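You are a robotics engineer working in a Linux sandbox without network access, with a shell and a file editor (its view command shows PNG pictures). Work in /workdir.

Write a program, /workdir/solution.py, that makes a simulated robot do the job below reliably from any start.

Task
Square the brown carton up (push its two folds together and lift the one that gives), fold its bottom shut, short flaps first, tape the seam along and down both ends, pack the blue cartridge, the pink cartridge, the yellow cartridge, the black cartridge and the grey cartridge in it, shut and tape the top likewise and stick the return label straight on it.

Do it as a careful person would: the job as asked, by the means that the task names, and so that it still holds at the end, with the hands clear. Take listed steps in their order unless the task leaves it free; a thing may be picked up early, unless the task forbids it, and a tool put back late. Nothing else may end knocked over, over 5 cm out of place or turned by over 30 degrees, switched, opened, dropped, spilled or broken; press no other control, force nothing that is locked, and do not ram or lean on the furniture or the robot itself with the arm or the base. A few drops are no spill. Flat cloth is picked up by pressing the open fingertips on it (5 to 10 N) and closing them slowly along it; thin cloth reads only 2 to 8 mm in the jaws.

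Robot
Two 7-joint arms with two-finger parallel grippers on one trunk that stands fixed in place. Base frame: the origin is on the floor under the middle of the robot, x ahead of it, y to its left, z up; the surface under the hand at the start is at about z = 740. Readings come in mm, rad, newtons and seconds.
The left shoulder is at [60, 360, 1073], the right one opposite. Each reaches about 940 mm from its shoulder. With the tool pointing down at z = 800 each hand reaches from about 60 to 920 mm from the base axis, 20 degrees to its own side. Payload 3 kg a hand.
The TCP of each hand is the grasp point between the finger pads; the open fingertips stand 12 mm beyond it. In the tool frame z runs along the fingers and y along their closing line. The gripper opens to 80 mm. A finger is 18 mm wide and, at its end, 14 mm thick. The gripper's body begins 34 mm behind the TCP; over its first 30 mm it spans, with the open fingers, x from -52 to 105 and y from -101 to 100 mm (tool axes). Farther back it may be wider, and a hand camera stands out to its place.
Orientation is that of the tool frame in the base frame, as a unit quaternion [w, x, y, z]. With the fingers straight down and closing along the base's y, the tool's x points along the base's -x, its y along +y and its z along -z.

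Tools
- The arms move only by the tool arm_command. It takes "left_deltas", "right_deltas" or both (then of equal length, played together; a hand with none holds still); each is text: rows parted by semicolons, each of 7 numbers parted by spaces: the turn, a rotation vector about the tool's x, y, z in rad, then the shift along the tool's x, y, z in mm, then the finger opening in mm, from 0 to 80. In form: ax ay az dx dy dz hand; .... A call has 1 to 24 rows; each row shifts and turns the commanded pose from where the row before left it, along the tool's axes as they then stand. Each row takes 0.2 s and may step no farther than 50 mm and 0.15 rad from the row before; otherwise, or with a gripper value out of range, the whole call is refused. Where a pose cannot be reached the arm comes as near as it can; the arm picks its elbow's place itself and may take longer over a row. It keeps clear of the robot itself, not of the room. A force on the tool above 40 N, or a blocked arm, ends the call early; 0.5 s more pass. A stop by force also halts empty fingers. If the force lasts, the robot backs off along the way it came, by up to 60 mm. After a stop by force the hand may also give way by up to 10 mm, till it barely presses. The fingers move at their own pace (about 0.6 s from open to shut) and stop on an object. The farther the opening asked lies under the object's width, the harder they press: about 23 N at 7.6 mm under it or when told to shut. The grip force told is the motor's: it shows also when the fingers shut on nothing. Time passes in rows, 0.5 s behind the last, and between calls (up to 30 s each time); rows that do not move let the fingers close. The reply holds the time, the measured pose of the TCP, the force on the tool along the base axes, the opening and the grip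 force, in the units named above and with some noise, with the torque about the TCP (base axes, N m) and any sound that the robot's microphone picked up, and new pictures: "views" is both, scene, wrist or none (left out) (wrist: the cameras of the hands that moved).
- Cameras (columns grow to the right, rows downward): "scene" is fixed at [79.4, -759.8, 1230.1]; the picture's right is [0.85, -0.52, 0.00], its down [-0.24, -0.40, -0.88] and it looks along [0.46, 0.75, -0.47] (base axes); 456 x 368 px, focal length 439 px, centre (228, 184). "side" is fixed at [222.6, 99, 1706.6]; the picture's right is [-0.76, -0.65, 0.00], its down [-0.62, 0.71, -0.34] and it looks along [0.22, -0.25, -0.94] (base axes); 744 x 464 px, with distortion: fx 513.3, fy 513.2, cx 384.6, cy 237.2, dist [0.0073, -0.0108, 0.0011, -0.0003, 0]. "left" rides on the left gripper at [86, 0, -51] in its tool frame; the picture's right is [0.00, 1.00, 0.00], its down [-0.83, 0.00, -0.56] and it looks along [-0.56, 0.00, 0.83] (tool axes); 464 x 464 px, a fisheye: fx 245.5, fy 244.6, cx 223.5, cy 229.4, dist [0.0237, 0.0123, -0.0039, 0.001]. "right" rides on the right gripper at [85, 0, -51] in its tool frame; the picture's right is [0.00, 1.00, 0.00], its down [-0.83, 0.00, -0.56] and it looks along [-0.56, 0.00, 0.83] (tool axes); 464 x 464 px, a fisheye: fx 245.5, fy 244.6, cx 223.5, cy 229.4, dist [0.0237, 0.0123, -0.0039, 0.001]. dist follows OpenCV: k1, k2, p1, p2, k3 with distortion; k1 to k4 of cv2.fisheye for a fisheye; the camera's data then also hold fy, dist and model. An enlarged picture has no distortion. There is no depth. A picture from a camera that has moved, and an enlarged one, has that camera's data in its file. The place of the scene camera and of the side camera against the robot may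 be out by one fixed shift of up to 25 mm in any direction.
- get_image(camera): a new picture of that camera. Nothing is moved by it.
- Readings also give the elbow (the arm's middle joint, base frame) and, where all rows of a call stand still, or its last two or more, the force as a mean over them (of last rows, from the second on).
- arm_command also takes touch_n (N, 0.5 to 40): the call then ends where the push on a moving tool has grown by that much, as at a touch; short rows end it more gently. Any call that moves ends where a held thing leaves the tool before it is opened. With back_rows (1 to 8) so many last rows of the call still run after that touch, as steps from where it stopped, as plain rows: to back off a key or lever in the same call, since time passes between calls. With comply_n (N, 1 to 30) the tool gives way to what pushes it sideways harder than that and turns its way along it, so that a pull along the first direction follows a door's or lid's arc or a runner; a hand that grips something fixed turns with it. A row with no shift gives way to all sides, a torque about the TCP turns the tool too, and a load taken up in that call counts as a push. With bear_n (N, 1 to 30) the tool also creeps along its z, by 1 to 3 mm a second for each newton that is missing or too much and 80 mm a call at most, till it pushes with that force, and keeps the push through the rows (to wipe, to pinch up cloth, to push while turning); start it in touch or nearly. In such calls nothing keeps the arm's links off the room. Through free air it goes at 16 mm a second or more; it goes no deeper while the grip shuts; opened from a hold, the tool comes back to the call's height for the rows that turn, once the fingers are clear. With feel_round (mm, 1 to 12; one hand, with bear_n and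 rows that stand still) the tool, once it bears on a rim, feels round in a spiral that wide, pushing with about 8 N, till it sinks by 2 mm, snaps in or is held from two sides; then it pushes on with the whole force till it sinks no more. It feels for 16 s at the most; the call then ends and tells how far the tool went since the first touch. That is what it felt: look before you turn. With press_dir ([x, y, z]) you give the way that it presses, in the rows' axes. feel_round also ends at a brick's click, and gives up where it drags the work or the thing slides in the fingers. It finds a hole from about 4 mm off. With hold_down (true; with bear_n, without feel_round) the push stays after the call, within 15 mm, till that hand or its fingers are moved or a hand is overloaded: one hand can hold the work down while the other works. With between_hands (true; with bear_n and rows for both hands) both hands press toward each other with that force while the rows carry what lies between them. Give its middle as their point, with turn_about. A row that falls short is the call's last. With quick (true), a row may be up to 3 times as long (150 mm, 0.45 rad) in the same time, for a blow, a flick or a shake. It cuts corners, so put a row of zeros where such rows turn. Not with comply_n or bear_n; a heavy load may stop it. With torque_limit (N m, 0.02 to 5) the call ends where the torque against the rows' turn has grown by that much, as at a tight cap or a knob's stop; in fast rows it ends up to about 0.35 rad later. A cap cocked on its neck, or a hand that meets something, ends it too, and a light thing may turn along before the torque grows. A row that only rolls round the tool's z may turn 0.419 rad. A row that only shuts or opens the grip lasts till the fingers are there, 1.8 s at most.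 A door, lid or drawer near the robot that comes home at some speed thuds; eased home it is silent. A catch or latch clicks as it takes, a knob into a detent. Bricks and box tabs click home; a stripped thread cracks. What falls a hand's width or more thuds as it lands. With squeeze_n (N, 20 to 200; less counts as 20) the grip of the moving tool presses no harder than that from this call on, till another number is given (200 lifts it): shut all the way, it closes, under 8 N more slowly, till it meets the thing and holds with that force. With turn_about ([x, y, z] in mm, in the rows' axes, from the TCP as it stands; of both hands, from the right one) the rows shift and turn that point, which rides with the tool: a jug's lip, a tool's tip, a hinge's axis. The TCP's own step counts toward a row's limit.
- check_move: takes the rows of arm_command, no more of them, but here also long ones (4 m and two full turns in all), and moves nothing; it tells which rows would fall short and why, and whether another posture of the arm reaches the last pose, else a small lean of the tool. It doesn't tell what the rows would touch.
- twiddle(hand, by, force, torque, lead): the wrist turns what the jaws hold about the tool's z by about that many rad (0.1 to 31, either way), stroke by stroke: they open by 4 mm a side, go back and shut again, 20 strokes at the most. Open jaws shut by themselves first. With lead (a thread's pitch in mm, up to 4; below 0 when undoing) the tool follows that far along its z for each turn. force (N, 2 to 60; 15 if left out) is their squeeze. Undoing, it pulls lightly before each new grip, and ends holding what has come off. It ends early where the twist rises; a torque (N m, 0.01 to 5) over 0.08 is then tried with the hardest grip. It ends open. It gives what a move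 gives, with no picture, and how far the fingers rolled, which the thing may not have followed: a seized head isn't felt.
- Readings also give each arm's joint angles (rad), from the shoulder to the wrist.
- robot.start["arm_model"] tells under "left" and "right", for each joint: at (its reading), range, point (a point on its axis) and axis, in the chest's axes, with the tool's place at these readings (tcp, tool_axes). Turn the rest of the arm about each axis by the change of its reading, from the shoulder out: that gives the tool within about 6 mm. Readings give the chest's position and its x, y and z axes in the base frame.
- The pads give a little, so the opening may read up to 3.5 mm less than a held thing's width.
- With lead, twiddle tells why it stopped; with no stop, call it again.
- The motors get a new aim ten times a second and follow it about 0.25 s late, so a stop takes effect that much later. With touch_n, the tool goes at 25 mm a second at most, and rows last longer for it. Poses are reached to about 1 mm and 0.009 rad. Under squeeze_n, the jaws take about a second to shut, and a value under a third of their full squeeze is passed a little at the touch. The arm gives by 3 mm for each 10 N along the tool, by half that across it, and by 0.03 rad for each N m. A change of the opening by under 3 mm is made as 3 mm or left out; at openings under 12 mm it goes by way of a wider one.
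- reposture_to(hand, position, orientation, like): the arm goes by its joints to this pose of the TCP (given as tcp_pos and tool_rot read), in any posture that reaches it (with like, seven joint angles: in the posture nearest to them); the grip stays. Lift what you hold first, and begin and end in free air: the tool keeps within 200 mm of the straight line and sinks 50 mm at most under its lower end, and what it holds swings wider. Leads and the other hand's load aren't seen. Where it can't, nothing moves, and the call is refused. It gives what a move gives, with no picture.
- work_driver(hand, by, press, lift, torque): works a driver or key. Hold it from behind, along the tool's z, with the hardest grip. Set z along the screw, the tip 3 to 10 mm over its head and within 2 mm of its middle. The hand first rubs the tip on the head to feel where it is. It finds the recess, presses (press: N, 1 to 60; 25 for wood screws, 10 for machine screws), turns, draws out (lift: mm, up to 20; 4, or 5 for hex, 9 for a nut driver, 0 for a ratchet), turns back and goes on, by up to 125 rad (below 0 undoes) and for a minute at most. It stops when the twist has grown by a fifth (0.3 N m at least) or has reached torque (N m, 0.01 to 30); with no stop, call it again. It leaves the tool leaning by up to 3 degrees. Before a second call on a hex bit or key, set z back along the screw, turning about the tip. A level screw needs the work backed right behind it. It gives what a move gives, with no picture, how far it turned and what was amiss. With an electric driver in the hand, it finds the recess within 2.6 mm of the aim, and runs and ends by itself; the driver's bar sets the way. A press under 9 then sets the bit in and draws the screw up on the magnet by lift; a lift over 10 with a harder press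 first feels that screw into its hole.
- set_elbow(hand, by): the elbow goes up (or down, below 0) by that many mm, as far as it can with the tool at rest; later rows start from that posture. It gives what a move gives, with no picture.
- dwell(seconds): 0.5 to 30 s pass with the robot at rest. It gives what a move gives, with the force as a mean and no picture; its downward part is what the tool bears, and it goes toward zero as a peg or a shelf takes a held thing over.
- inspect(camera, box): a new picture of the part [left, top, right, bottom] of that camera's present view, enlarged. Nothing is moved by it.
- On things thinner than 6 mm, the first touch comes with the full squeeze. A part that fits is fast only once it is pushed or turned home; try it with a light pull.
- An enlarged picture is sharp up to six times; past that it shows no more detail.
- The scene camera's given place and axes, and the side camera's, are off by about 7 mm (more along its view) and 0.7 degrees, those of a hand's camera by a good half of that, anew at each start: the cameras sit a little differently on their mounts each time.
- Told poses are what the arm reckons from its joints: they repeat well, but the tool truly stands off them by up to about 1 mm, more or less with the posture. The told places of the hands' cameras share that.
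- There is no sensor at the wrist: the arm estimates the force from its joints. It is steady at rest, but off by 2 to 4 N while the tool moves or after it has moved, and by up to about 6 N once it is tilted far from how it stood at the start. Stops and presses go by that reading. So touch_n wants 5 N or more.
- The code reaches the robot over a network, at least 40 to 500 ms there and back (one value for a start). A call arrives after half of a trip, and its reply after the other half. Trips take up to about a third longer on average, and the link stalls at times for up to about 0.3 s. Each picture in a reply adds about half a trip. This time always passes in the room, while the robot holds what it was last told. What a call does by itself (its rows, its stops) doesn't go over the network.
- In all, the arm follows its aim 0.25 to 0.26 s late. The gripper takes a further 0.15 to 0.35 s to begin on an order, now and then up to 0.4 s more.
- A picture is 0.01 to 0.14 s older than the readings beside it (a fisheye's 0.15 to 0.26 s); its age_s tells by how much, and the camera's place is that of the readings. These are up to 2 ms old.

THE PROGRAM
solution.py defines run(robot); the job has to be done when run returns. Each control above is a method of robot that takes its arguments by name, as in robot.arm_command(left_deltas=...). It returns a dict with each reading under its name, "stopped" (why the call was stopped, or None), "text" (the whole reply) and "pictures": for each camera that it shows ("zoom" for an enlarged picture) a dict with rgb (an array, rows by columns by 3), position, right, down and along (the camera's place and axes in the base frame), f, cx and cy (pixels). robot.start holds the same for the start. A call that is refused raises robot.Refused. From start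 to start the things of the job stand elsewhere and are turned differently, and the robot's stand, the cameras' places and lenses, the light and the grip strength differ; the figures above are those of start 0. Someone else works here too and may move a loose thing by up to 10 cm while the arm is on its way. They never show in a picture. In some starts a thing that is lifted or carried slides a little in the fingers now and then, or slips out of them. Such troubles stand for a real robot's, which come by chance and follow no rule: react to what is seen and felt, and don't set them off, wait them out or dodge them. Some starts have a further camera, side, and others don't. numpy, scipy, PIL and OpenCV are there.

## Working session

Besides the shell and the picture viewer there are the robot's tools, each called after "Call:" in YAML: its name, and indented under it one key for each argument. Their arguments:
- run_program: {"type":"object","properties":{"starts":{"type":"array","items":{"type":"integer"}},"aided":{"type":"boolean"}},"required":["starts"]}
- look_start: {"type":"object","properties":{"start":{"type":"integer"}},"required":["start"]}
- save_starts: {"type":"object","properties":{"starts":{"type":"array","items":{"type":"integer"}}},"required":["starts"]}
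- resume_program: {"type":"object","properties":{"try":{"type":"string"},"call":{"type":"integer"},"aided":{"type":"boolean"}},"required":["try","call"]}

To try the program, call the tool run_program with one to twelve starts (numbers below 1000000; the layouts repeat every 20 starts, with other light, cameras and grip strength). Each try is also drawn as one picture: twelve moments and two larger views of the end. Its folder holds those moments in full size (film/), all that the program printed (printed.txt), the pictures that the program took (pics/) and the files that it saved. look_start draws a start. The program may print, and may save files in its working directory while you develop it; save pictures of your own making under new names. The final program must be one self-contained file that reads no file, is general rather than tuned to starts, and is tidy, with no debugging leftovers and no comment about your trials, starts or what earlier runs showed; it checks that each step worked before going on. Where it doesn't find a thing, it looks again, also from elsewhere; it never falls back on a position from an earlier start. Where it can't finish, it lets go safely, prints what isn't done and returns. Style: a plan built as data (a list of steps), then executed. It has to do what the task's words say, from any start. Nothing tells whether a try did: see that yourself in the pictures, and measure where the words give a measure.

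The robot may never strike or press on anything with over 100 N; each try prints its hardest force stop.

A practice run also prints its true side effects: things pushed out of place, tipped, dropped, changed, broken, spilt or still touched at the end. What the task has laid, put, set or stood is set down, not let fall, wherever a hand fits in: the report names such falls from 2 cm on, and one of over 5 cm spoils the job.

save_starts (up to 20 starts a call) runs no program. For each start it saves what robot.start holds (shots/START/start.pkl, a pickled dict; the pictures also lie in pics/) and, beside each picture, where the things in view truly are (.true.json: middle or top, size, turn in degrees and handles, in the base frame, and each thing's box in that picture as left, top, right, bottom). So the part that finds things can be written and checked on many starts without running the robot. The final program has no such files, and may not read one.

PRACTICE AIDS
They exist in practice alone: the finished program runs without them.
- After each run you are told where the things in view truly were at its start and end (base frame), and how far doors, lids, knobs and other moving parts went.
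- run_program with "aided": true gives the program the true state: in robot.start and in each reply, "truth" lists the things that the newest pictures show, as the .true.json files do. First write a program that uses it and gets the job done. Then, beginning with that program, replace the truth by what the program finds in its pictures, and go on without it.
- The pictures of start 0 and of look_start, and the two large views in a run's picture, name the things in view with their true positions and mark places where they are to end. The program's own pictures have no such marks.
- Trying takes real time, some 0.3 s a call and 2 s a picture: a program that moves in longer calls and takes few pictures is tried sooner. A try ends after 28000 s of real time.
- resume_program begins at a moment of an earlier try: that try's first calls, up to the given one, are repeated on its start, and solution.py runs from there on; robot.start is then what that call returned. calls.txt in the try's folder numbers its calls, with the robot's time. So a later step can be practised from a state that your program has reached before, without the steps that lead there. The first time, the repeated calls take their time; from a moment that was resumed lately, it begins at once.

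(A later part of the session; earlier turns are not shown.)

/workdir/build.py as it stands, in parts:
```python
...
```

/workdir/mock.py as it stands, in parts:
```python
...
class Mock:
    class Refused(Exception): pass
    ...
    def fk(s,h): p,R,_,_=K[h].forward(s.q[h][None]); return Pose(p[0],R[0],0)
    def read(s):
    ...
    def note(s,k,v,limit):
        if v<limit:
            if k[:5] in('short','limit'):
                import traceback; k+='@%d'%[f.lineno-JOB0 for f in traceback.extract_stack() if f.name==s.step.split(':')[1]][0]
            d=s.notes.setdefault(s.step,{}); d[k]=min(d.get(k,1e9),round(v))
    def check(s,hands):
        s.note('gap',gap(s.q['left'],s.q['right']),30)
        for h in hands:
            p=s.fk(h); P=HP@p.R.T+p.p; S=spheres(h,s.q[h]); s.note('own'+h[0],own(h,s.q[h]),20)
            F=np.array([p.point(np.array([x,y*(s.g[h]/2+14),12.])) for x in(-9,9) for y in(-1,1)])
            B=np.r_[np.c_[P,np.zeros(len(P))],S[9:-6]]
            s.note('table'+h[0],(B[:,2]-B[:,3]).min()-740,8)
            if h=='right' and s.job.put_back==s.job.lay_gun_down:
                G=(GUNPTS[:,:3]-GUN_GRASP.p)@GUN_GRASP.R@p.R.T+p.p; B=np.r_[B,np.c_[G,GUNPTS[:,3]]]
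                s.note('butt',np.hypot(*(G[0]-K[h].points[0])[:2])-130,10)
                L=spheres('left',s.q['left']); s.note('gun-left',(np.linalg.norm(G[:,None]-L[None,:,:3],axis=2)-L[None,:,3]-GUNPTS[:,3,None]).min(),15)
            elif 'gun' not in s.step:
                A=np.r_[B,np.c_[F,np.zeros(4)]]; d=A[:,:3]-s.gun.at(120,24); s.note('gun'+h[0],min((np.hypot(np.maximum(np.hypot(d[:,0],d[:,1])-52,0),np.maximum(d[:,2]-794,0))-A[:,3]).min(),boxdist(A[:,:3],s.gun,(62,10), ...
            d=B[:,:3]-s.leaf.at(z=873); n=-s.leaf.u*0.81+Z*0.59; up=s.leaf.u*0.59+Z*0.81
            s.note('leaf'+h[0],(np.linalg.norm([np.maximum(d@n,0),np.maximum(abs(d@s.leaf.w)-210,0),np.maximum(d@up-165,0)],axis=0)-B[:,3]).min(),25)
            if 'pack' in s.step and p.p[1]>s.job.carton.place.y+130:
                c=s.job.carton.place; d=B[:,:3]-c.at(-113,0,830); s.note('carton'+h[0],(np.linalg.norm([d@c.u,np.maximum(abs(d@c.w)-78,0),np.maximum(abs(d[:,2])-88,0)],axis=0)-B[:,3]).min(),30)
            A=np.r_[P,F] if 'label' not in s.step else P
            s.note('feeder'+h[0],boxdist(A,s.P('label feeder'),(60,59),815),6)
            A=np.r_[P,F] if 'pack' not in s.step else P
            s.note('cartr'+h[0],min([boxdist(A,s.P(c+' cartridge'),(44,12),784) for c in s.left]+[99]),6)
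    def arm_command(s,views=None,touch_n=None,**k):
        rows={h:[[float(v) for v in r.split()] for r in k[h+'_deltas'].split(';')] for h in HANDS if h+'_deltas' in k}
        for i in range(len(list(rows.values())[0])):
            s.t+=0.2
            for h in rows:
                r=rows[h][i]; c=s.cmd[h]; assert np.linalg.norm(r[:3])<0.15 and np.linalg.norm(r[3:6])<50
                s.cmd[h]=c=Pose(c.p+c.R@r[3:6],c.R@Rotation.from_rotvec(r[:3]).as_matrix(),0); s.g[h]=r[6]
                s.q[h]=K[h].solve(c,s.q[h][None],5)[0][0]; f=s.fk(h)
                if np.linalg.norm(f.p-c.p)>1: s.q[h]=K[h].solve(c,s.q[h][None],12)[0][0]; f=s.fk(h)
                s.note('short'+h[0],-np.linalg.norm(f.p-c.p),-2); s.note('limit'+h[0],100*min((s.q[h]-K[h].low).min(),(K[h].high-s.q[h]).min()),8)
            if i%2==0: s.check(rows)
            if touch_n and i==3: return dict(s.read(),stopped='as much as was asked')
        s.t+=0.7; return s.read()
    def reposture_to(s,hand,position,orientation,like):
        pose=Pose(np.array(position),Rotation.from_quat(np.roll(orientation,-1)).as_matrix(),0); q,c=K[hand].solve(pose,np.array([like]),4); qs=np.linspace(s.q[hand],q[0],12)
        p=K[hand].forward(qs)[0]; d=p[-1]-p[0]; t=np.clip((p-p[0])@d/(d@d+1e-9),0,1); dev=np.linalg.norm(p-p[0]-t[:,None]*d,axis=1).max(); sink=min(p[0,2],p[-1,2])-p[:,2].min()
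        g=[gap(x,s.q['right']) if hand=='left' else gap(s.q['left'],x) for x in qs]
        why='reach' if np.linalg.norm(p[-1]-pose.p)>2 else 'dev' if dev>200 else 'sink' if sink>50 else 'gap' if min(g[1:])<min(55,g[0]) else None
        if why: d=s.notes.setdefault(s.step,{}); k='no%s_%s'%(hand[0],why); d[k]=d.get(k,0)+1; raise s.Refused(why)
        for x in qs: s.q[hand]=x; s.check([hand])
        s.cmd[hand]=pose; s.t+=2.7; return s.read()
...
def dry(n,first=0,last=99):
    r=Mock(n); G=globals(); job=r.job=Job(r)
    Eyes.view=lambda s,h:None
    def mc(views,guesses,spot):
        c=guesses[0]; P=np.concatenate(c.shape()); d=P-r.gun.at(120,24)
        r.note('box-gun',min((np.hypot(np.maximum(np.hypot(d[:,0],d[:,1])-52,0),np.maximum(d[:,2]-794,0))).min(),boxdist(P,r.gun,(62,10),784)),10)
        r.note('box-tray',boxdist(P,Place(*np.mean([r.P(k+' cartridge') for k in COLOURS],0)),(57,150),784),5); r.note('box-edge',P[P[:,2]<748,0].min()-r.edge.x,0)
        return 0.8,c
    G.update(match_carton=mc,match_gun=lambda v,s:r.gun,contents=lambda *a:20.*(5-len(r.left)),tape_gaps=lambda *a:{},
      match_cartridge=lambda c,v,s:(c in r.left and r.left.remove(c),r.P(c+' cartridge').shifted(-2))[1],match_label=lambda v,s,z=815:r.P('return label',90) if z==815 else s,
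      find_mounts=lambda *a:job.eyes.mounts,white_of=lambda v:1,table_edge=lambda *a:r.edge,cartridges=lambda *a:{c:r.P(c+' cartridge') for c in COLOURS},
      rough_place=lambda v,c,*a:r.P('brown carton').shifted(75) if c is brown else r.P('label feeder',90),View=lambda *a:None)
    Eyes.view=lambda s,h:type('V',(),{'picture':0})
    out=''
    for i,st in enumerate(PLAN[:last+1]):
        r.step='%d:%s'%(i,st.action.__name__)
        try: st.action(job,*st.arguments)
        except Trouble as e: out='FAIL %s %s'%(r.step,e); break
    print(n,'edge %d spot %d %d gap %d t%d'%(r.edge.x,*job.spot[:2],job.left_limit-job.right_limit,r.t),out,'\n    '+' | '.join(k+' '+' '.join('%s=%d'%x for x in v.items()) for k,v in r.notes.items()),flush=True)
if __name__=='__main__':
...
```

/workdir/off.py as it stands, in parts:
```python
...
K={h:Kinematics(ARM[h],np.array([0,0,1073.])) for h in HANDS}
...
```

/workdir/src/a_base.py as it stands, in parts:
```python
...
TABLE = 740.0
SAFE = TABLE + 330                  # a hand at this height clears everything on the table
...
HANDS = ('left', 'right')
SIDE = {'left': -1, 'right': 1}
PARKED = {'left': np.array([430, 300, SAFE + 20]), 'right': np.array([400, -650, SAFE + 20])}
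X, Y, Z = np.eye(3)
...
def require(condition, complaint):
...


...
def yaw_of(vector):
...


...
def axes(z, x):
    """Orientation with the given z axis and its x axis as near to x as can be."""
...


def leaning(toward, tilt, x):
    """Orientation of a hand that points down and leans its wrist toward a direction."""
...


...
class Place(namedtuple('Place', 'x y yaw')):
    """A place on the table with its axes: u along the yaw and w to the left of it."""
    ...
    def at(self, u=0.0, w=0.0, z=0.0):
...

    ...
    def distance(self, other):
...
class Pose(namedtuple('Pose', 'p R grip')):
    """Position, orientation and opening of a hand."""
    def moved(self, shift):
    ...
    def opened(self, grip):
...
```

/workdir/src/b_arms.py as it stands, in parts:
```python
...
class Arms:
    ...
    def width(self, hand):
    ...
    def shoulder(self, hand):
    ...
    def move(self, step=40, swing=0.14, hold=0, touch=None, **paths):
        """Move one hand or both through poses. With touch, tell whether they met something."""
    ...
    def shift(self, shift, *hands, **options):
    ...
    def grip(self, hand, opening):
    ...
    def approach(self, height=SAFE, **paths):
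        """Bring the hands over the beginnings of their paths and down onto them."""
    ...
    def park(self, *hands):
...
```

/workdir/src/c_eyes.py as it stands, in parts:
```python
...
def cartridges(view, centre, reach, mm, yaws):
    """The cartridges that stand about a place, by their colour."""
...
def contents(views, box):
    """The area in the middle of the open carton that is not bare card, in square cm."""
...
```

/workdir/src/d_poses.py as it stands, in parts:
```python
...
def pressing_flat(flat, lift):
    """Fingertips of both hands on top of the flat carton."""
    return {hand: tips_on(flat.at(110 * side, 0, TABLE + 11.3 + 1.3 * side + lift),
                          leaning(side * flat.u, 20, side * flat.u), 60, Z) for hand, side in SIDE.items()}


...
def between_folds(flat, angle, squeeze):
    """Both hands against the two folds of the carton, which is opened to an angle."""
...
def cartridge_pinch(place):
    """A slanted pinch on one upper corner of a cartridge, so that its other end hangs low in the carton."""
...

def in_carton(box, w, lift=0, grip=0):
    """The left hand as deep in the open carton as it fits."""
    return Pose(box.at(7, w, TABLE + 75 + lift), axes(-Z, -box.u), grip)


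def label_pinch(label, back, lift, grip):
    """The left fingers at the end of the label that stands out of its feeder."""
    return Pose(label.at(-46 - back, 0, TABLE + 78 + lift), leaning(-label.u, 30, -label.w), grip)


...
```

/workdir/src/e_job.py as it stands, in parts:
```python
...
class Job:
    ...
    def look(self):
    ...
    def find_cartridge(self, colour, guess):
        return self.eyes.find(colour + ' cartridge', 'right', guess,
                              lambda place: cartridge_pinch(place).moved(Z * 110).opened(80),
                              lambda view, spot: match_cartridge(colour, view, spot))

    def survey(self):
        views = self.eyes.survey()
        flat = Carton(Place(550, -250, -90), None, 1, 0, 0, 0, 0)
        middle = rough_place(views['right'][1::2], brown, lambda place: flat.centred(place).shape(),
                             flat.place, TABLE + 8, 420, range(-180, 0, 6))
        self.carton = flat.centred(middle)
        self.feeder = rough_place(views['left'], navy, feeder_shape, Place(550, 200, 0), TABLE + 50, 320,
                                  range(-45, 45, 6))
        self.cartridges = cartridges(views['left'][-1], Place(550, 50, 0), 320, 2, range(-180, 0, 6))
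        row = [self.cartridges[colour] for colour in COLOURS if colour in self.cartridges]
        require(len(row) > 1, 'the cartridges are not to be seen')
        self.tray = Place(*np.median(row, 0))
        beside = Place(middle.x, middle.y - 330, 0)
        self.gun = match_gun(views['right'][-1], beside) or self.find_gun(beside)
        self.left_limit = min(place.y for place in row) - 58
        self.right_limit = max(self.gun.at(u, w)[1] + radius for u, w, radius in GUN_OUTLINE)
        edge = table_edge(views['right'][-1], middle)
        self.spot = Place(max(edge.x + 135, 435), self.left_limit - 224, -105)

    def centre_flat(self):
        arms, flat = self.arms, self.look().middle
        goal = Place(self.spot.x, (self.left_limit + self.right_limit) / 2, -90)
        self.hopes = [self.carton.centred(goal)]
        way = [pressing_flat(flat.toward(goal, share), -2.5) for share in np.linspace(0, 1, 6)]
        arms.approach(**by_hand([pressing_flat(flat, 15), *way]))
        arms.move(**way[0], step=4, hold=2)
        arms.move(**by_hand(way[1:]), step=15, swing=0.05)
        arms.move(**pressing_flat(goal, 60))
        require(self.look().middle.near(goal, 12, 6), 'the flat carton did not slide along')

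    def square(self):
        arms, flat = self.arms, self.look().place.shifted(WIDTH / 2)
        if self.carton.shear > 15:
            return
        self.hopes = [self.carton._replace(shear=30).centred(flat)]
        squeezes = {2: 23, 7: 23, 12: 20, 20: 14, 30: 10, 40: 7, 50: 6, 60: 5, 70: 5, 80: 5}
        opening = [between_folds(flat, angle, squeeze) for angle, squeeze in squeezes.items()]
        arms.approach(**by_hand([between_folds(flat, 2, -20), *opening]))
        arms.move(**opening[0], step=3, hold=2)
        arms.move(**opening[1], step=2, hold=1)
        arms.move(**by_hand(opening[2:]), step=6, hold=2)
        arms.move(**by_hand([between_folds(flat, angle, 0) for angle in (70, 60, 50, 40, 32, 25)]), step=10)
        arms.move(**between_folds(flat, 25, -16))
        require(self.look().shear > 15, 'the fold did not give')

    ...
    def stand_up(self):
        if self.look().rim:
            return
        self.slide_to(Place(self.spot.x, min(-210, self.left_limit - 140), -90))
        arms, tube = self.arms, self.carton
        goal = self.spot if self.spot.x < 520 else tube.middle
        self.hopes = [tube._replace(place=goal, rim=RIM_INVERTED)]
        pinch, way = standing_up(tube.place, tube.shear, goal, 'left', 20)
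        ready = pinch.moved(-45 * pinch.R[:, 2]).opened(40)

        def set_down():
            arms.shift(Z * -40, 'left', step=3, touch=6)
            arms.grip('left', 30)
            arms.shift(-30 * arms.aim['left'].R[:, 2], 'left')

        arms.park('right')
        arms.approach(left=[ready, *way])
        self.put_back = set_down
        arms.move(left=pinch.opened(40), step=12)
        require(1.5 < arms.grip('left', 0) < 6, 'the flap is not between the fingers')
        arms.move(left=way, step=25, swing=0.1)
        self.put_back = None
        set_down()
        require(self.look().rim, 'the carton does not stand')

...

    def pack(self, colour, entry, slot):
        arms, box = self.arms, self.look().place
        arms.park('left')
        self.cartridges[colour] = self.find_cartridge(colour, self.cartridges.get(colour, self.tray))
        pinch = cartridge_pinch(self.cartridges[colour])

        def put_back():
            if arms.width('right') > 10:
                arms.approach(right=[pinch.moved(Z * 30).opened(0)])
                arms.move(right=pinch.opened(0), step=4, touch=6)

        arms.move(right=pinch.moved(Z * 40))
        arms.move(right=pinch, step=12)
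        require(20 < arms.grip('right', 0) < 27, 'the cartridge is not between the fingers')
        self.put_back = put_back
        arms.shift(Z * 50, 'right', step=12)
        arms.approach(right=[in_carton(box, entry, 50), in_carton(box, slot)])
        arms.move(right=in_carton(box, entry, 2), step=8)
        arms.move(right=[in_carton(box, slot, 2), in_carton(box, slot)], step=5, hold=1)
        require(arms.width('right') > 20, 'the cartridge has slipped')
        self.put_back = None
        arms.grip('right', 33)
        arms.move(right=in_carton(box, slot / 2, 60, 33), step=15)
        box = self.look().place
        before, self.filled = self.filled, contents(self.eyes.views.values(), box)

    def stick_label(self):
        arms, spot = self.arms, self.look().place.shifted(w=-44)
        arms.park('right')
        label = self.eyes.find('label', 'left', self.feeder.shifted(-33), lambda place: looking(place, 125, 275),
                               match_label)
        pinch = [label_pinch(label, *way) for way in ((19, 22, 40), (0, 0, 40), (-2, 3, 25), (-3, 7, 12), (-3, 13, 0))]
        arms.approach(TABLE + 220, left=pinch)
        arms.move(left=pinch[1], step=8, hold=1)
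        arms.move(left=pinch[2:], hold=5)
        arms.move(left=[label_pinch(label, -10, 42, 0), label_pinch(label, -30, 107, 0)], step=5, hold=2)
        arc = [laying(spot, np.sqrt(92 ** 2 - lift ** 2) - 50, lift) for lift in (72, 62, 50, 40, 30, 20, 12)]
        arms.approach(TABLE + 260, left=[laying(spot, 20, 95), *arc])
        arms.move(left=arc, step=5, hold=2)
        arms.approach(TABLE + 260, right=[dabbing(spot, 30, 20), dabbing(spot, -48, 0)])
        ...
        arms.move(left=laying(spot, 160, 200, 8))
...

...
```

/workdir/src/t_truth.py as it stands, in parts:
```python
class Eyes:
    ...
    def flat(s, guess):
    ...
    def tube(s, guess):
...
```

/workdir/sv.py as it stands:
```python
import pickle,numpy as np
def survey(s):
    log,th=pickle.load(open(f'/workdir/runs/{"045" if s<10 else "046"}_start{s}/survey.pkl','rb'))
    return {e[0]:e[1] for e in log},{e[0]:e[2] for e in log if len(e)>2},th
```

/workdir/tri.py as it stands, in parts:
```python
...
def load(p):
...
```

```bash
cd /workdir && python3 - <<'E'
p='src/e_job.py'; s=open(p).read()
s=s.replace("""        self.spot = Place(max(edge.x + 135, 435), self.left_limit - 224, -105)
""","""        spot = max(edge.x + 135, 435), self.left_limit - 240
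        self.spot = Place(*spot, 0.6 * yaw_of(spot) - 90)
""")
s=s.replace("arms.approach(TABLE + 220, left=pinch)","arms.approach(TABLE + 260, left=pinch)")
open(p,'w').write(s)
p='src/a_base.py'; s=open(p).read()
s=s.replace("'left': np.array([430, 300, SAFE + 20])","'left': np.array([480, 400, SAFE + 20])")
open(p,'w').write(s)
p='mock.py'; s=open(p).read()
s=s.replace("s.note('limit'+h[0],100*min((s.q[h]-K[h].low).min(),(K[h].high-s.q[h]).min()),8)","m=np.r_[s.q[h]-K[h].low,K[h].high-s.q[h]]; s.note('limit'+h[0]+'%+d'%((m.argmin()%7+1)*(m.argmin()//7*2-1)),100*m.min(),6)")
s=s.replace("axis=0)-B[:,3]).min(),30)","axis=0)-B[:,3]).min(),18)")
s=s.replace("if why: d=s.notes.setdefault(s.step,{}); k='no%s_%s'%(hand[0],why); d[k]=d.get(k,0)+1; raise s.Refused(why)","if why: d=s.notes.setdefault(s.step,{}); k='no%s_%s'%(hand[0],why); d[k]=d.get(k,0)+1; raise s.Refused(why)")
s=s.replace("""' | '.join(k+' '+' '.join('%s=%d'%x for x in v.items()) for k,v in r.notes.items())""","""' | '.join(k.split(':')[0]+' '+' '.join('%s=%d'%x for x in v.items()) for k,v in ((k,{a:b for a,b in v.items() if not(a.endswith('_gap') and b<3 or a=='gun-left' and b>=15 or a=='tablel' and b>=7 or a=='box-edge' and b>-5)}) for k,v in r.notes.items()) if v)""")
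open(p,'w').write(s)
E
time python3 mock.py 2>&1 | cut -c1-520
```

```text
0 edge 246 spot 435 -229 gap 475 t1068  
    
1 edge 249 spot 435 -327 gap 511 t1070  
    2 gunr=7 | 24 limitr+4@356=5
2 edge 296 spot 435 -284 gap 460 t1073  
    24 limitr+4@356=5
3 edge 445 spot 580 -258 gap 504 t1096  
    14 limitr+7@324=3 | 15 limitr+7@324=2 limitr+7@325=3 | 16 limitr+7@324=4 | 17 leafr=18 limitr+7@324=4 | 21 shortr@240=-3 | 24 limitl-7@345=2
5 edge 297 spot 435 -367 gap 502 t186 FAIL 4:stand_up the left hand fell short of its pose 
    4 shortl@141=-26
4 edge 348 spot 483 -231 gap 514 t1079  
    
6 edge 348 spot 483 -293 gap 454 t1072  
    2 gunr=5
7 edge 346 spot 481 -295 gap 442 t1069  
    1 gunr=0 | 2 gunr=0 | 11 gunr=3 | 17 leafr=24 | 24 limitl-7@345=2
8 edge 250 spot 435 -306 gap 480 t1072  
    1 box-edge=-17 | 2 gunr=7 | 19 leafr=24 | 21 leafr=16 | 24 limitr+4@356=5
9 edge 297 spot 435 -268 gap 474 t1072  
    17 leafr=17 | 24 limitr+4@356=5
10 edge 252 spot 435 -286 gap 472 t1070  
    24 limitr+4@356=5
11 edge 299 spot 435 -323 gap 480 t1075  
    1 box-tray=4 box-edge=-6 | 24 limitr+4@356=5
12 edge 245 spot 435 -293 gap 497 t1070  
    1 cartrl=3 | 2 gunr=7 | 13 cartonr=16 | 17 leafr=16 | 24 limitr+4@356=5
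13 edge 247 spot 435 -173 gap 500 t1090  
    2 gunr=7 | 14 cartonr=-47 | 15 limitr+7@324=2 | 21 leafr=20
14 edge 349 spot 484 -264 gap 475 t1071  
    1 cartrl=3
15 edge 245 spot 435 -315 gap 501 t1072  
    2 gunr=7 | 24 limitr+4@356=5
16 edge 442 spot 577 -276 gap 482 t1094  
    13 limitr+7@331=3 | 14 limitr+7@324=3 limitr+7@331=4 | 16 limitr+7@324=4 | 17 limitr+7@324=4 limitr+7@331=2 | 21 shortr@240=-4
17 edge 349 spot 484 -268 gap 475 t1072  
    
18 edge 297 spot 435 -256 gap 439 t1069  
    1 box-gun=7 | 2 gunr=0 | 24 limitr+4@356=6
19 edge 250 spot 435 -230 gap 473 t1069  
    
real	2m16.849s
user	4m20.795s
sys	0m0.334s
```

```bash
cd /workdir && python3 - <<'E'
p='mock.py'; s=open(p).read()
s=s.replace("if k[:5] in('short','limit'):","if os.environ.get('DBG')==k: print(s.step,k,round(v),s.q['left'],s.q['right'],s.fk('left').p,s.fk('right').p)\n            if k[:5] in('short','limit','carto'):")
open(p,'w').write(s)
E
DBG=cartonr python3 mock.py 13 last=15 2>&1 | cut -c1-520
```

```text
14:pack cartonr 16 [-0.1  -0.4   0.    2.44  0.    1.1  -0.09] [ 2.73 -1.12 -1.92  2.21 -1.57  0.58 -2.78] [ 480.  400. 1090.] [404.41 105.32 856.  ]
14:pack cartonr -20 [-0.1  -0.4   0.    2.44  0.    1.1  -0.09] [ 2.71 -1.35 -1.92  2.17 -1.77  0.71 -2.76] [ 480.  400. 1090.] [404.55 106.31 811.  ]
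14:pack cartonr -39 [-0.1  -0.4   0.    2.44  0.    1.1  -0.09] [ 2.72 -1.39 -1.96  2.15 -1.82  0.7  -2.75] [ 480.  400. 1090.] [404.55 106.31 791.  ]
14:pack cartonr -47 [-0.1  -0.4   0.    2.44  0.    1.1  -0.09] [ 2.73 -1.4  -1.97  2.14 -1.84  0.7  -2.74] [ 480.  400. 1090.] [404.55 106.31 781.  ]
14:pack cartonr -47 [-0.1  -0.4   0.    2.44  0.    1.1  -0.09] [ 2.73 -1.4  -1.97  2.14 -1.84  0.7  -2.74] [ 480.  400. 1090.] [404.55 106.31 781.  ]
14:pack cartonr -47 [-0.1  -0.4   0.    2.44  0.    1.1  -0.09] [ 2.73 -1.4  -1.97  2.14 -1.84  0.7  -2.74] [ 480.  400. 1090.] [404.55 106.31 781.  ]
14:pack cartonr -39 [-0.1  -0.4   0.    2.44  0.    1.1  -0.09] [ 2.72 -1.39 -1.96  2.15 -1.82  0.7  -2.75] [ 480.  400. 1090.] [404.55 106.31 791.  ]
14:pack cartonr -20 [-0.1  -0.4   0.    2.44  0.    1.1  -0.09] [ 2.7  -1.36 -1.92  2.17 -1.78  0.72 -2.76] [ 480.  400. 1090.] [404.55 106.31 811.  ]
14:pack cartonr -1 [-0.1  -0.4   0.    2.44  0.    1.1  -0.09] [ 2.69 -1.33 -1.88  2.19 -1.73  0.73 -2.77] [ 480.  400. 1090.] [404.55 106.31 831.  ]
13 edge 247 spot 435 -173 gap 500 t644  
    2 gunr=7 | 14 cartonr@319=16 cartonr@320=-39 cartonr@321=-47 cartonr@323=-39 | 15 limitr+7@324=2
```

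```bash
cd /workdir && python3 - <<'E'
p='src/d_poses.py'; s=open(p).read()
a=s.index("def in_carton("); b=s.index("def label_pinch")
s=s[:a]+'''def in_carton(box, hand, w, lift=0, grip=0):
    """A hand as deep in the open carton as it fits."""
    return Pose(box.at(-7 * SIDE[hand], w, TABLE + 75 + lift), axes(-Z, SIDE[hand] * box.u), grip)


'''+s[b:]
open(p,'w').write(s)
p='src/e_job.py'; s=open(p).read()
a=s.index("    def pack("); b=s.index("    def stick_label")
s=s[:a]+'''    def pack(self, colour, entry, slot):
        arms, box, hand = self.arms, self.look().place, self.packer
        arms.park(*set(HANDS) - {hand})
        self.cartridges[colour] = self.find_cartridge(colour, self.cartridges.get(colour, self.tray))
        pinch = cartridge_pinch(self.cartridges[colour])

        def put_back():
            if arms.width(hand) > 10:
                arms.approach(**{hand: [pinch.moved(Z * 30).opened(0)]})
                arms.move(**{hand: pinch.opened(0)}, step=4, touch=6)

        arms.move(**{hand: pinch.moved(Z * 40)})
        arms.move(**{hand: pinch}, step=12)
        require(20 < arms.grip(hand, 0) < 27, 'the cartridge is not between the fingers')
        self.put_back = put_back
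        arms.shift(Z * 50, hand, step=12)
        arms.approach(**{hand: [in_carton(box, hand, entry, 50), in_carton(box, hand, slot)]})
        arms.move(**{hand: in_carton(box, hand, entry, 2)}, step=8)
        arms.move(**{hand: [in_carton(box, hand, slot, 2), in_carton(box, hand, slot)]}, step=5, hold=1)
        require(arms.width(hand) > 20, 'the cartridge has slipped')
        self.put_back = None
        arms.grip(hand, 33)
        arms.move(**{hand: in_carton(box, hand, slot / 2, 60, 33)}, step=15)
        box = self.look().place
        before, self.filled = self.filled, contents(self.eyes.views.values(), box)

'''+s[b:]
s=s.replace("colour + ' cartridge', 'right'","colour + ' cartridge', self.packer")
s=s.replace("""        self.spot = Place(*spot, 0.6 * yaw_of(spot) - 90)
""","""        self.spot = Place(*spot, 0.6 * yaw_of(spot) - 90)
        self.packer = 'left' if self.spot.distance(Place(*self.arms.shoulder('left'))) < 750 else 'right'
""")
s=s.replace("goal = self.spot if self.spot.x < 520 else tube.middle","goal = self.spot if self.packer == 'left' else tube.middle")
open(p,'w').write(s)
E
time python3 mock.py 2>&1 | cut -c1-520
```

```text
0 edge 246 spot 435 -229 gap 475 t1068  
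    
1 edge 249 spot 435 -327 gap 511 t1092  
    2 gunr=7 | 24 limitr+4@357=5
2 edge 296 spot 435 -284 gap 460 t1073  
    24 limitr+4@357=5
3 edge 445 spot 580 -258 gap 504 t1088  
    17 leafr=18 | 21 shortr@241=-3 | 24 limitl-7@346=2
4 edge 348 spot 483 -231 gap 514 t1074  
    
5 edge 297 spot 435 -367 gap 502 t1096  
    13 cartonr@321=17 cartonr@322=16 cartonr@324=17
6 edge 348 spot 483 -293 gap 454 t1095  
    2 gunr=5
7 edge 346 spot 481 -295 gap 442 t1091  
    1 gunr=0 | 2 gunr=0 | 11 gunr=3 | 17 leafr=24 | 24 limitl-7@346=2
8 edge 250 spot 435 -306 gap 480 t1094  
    1 box-edge=-17 | 2 gunr=7 | 19 leafr=24 | 21 leafr=16 | 24 limitr+4@357=5
9 edge 297 spot 435 -268 gap 474 t1072  
    17 leafl=17 | 24 limitr+4@357=5
10 edge 252 spot 435 -286 gap 472 t1070  
    24 limitr+4@357=5
11 edge 299 spot 435 -323 gap 480 t1097  
    1 box-tray=4 box-edge=-6 | 24 limitr+4@357=5
12 edge 245 spot 435 -293 gap 497 t1092  
    1 cartrl=3 | 2 gunr=7 | 13 cartonr@321=17 cartonr@322=16 cartonr@324=17 | 17 leafr=16 | 24 limitr+4@357=5
13 edge 247 spot 435 -173 gap 500 t1075  
    2 gunr=7 | 21 leafr=20
14 edge 349 spot 484 -264 gap 475 t1093  
    1 cartrl=3
15 edge 245 spot 435 -315 gap 501 t1094  
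    2 gunr=7 | 24 limitr+4@357=5
16 edge 442 spot 577 -276 gap 482 t1089  
    21 shortr@241=-4
17 edge 349 spot 484 -268 gap 475 t1091  
    
18 edge 297 spot 435 -256 gap 439 t1069  
    1 box-gun=7 | 2 gunr=0 | 24 limitr+4@357=6
19 edge 250 spot 435 -230 gap 473 t1069  
    
real	2m12.614s
user	4m20.594s
sys	0m0.287s
```

```bash
cd /workdir && DBG=gunr python3 mock.py 7 18 last=3 2>&1 | cut -c1-220 | awk '{print $1,$2,$3,$(NF-2),$(NF-1),$NF}' | uniq | head -40; python3 - <<'E'
import pickle
for s in(7,18,6,1):
    th,g,e=pickle.load(open('/workdir/v/layout%d.pkl'%s,'rb')); print(s,g,th['brown carton']['centre'],th['brown carton']['yaw'],th['cartridge tray'])
E
grep -n "HP" o2.py | head
```

```text
2:square gunr 0 435. -439.73 754.23]
2:square gunr 0 435. -437.04 754.23]
2:square gunr 5 435. -431.66 754.23]
18 edge 297 gap 439 t144
1 box-gun=7 | | 2 gunr=0
1:centre_flat gunr 0 580.09 -400.89 780.67]
1:centre_flat gunr 0 580.09 -400.89 777.17]
1:centre_flat gunr 0 580.09 -400.89 770.17]
1:centre_flat gunr 0 580.09 -400.89 763.17]
1:centre_flat gunr 0 570.2 -399.12 763.17]
1:centre_flat gunr 0 550.42 -395.54 763.17]
1:centre_flat gunr 0 530.63 -391.9 763.17]
1:centre_flat gunr 8 510.84 -388.19 763.17]
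2:square gunr 0 481.14 -480.29 754.23]
2:square gunr 2 481.14 -477.6 754.23]
2:square gunr 7 481.14 -472.22 754.23]
7 edge 346 gap 442 t144
1 gunr=0 | | 2 gunr=0
7 (np.float64(450.0), np.float64(-532.0), -20) [558.0, -221.0, 742.0] -83.0 {'name': 'cartridge tray', 'centre': [569.0, 10.0, 747.0], 'size': [115.0, 300.0, 14.0], 'yaw': -94.0, 'tilt': 0, 'foot_top_z': [740.0, 754.0]}
18 (np.float64(410.0), np.float64(-524.0), -4) [514.0, -165.0, 742.0] -112.0 {'name': 'cartridge tray', 'centre': [458.0, 46.0, 747.0], 'size': [115.0, 300.0, 14.0], 'yaw': 88.0, 'tilt': 0, 'foot_top_z': [740.0, 754.0]}
6 (np.float64(470.0), np.float64(-576.0), -4) [520.0, -194.0, 742.0] -80.0 {'name': 'cartridge tray', 'centre': [559.0, 14.0, 747.0], 'size': [115.0, 300.0, 14.0], 'yaw': -95.0, 'tilt': 0, 'foot_top_z': [740.0, 754.0]}
1 (np.float64(366.0), np.float64(-700.0), 12) [486.0, -236.0, 742.0] -95.0 {'name': 'cartridge tray', 'centre': [478.0, -24.0, 747.0], 'size': [115.0, 300.0, 14.0], 'yaw': -92.0, 'tilt': 0, 'foot_top_z': [740.0, 754.0]}
14:HP=handpts()
28:        p=pinch(Place(*c['centre'][:2],c['yaw']),-Y); P=HP@p.R.T+p.p
```

```bash
cd /workdir && python3 - <<'E'
p='src/d_poses.py'; s=open(p).read()
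s=s.replace("leaning(side * flat.u, 20, side * flat.u), 60, Z)","leaning(side * flat.u, 20, -side * flat.u), 60, Z)")
open(p,'w').write(s)
p='src/e_job.py'; s=open(p).read()
s=s.replace("(self.left_limit + self.right_limit) / 2, -90)","(self.left_limit + self.right_limit) / 2 + 5, -90)")
s=s.replace("between_folds(flat, 2, -20)","between_folds(flat, 2, -13)")
open(p,'w').write(s)
E
python3 mock.py last=3 2>&1 | cut -c1-200 | paste - - ; ./build.py last=4 v=1 chunk=4 f=1
```

```text
0 edge 246 spot 435 -229 gap 475 t142  	    1 limitl+7@73=2
1 edge 249 spot 435 -327 gap 511 t142  	    2 gunr=7
3 edge 445 spot 580 -258 gap 504 t143  	    
2 edge 296 spot 435 -284 gap 460 t144  	    
4 edge 348 spot 483 -231 gap 514 t143  	    
5 edge 297 spot 435 -367 gap 502 t143  	    1 limitl+7@73=4
6 edge 348 spot 483 -293 gap 454 t148  	    1 nol_sink=1
7 edge 346 spot 481 -295 gap 442 t149  	    1 nol_sink=1 | 2 gunr=7
8 edge 250 spot 435 -306 gap 480 t144  	    1 box-edge=-17 | 2 gunr=7
9 edge 297 spot 435 -268 gap 474 t149  	    1 nol_sink=1
10 edge 252 spot 435 -286 gap 472 t145  	    1 nol_sink=1
11 edge 299 spot 435 -323 gap 480 t147  	    1 box-tray=4 box-edge=-6
12 edge 245 spot 435 -293 gap 497 t148  	    1 nol_sink=1 | 2 gunr=7
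13 edge 247 spot 435 -173 gap 500 t149  	    2 gunr=7
14 edge 349 spot 484 -264 gap 475 t145  	    
15 edge 245 spot 435 -315 gap 501 t144  	    2 gunr=7
16 edge 442 spot 577 -276 gap 482 t143  	    
17 edge 349 spot 484 -268 gap 475 t143  	    
19 edge 250 spot 435 -230 gap 473 t49 FAIL 1:centre_flat the left hand fell short of its pose 	    1 limitl+7@73=2
18 edge 297 spot 435 -256 gap 439 t143  	    1 box-gun=7 limitl+7@73=2 | 2 gunr=5
```

```bash
cd /workdir && sed -i 's/leaning(side \* flat.u, 20, -side \* flat.u), 60, Z)/leaning(side * flat.u, 20 + 5 * side, -flat.u), 60, Z)/' src/d_poses.py && python3 mock.py last=1 2>&1 | cut -c1-200 | paste - - | cut -d' ' -f1,9-; ./build.py last=4 v=1 chunk=4 f=1
```

```text
0 t55  	    
1 t55  	    
3 t56  	    
2 t57  	    
4 t56  	    
5 t56  	    
6 t55  	    
7 t56  	    
8 t57  	    1 box-edge=-17
9 t56  	    
10 t55  	    
11 t57  	    1 box-tray=4 box-edge=-6
12 t55  	    
13 t56  	    
14 t55  	    
15 t57  	    
16 t56  	    
17 t56  	    
18 t56  	    1 box-gun=7
19 t56  	    
```

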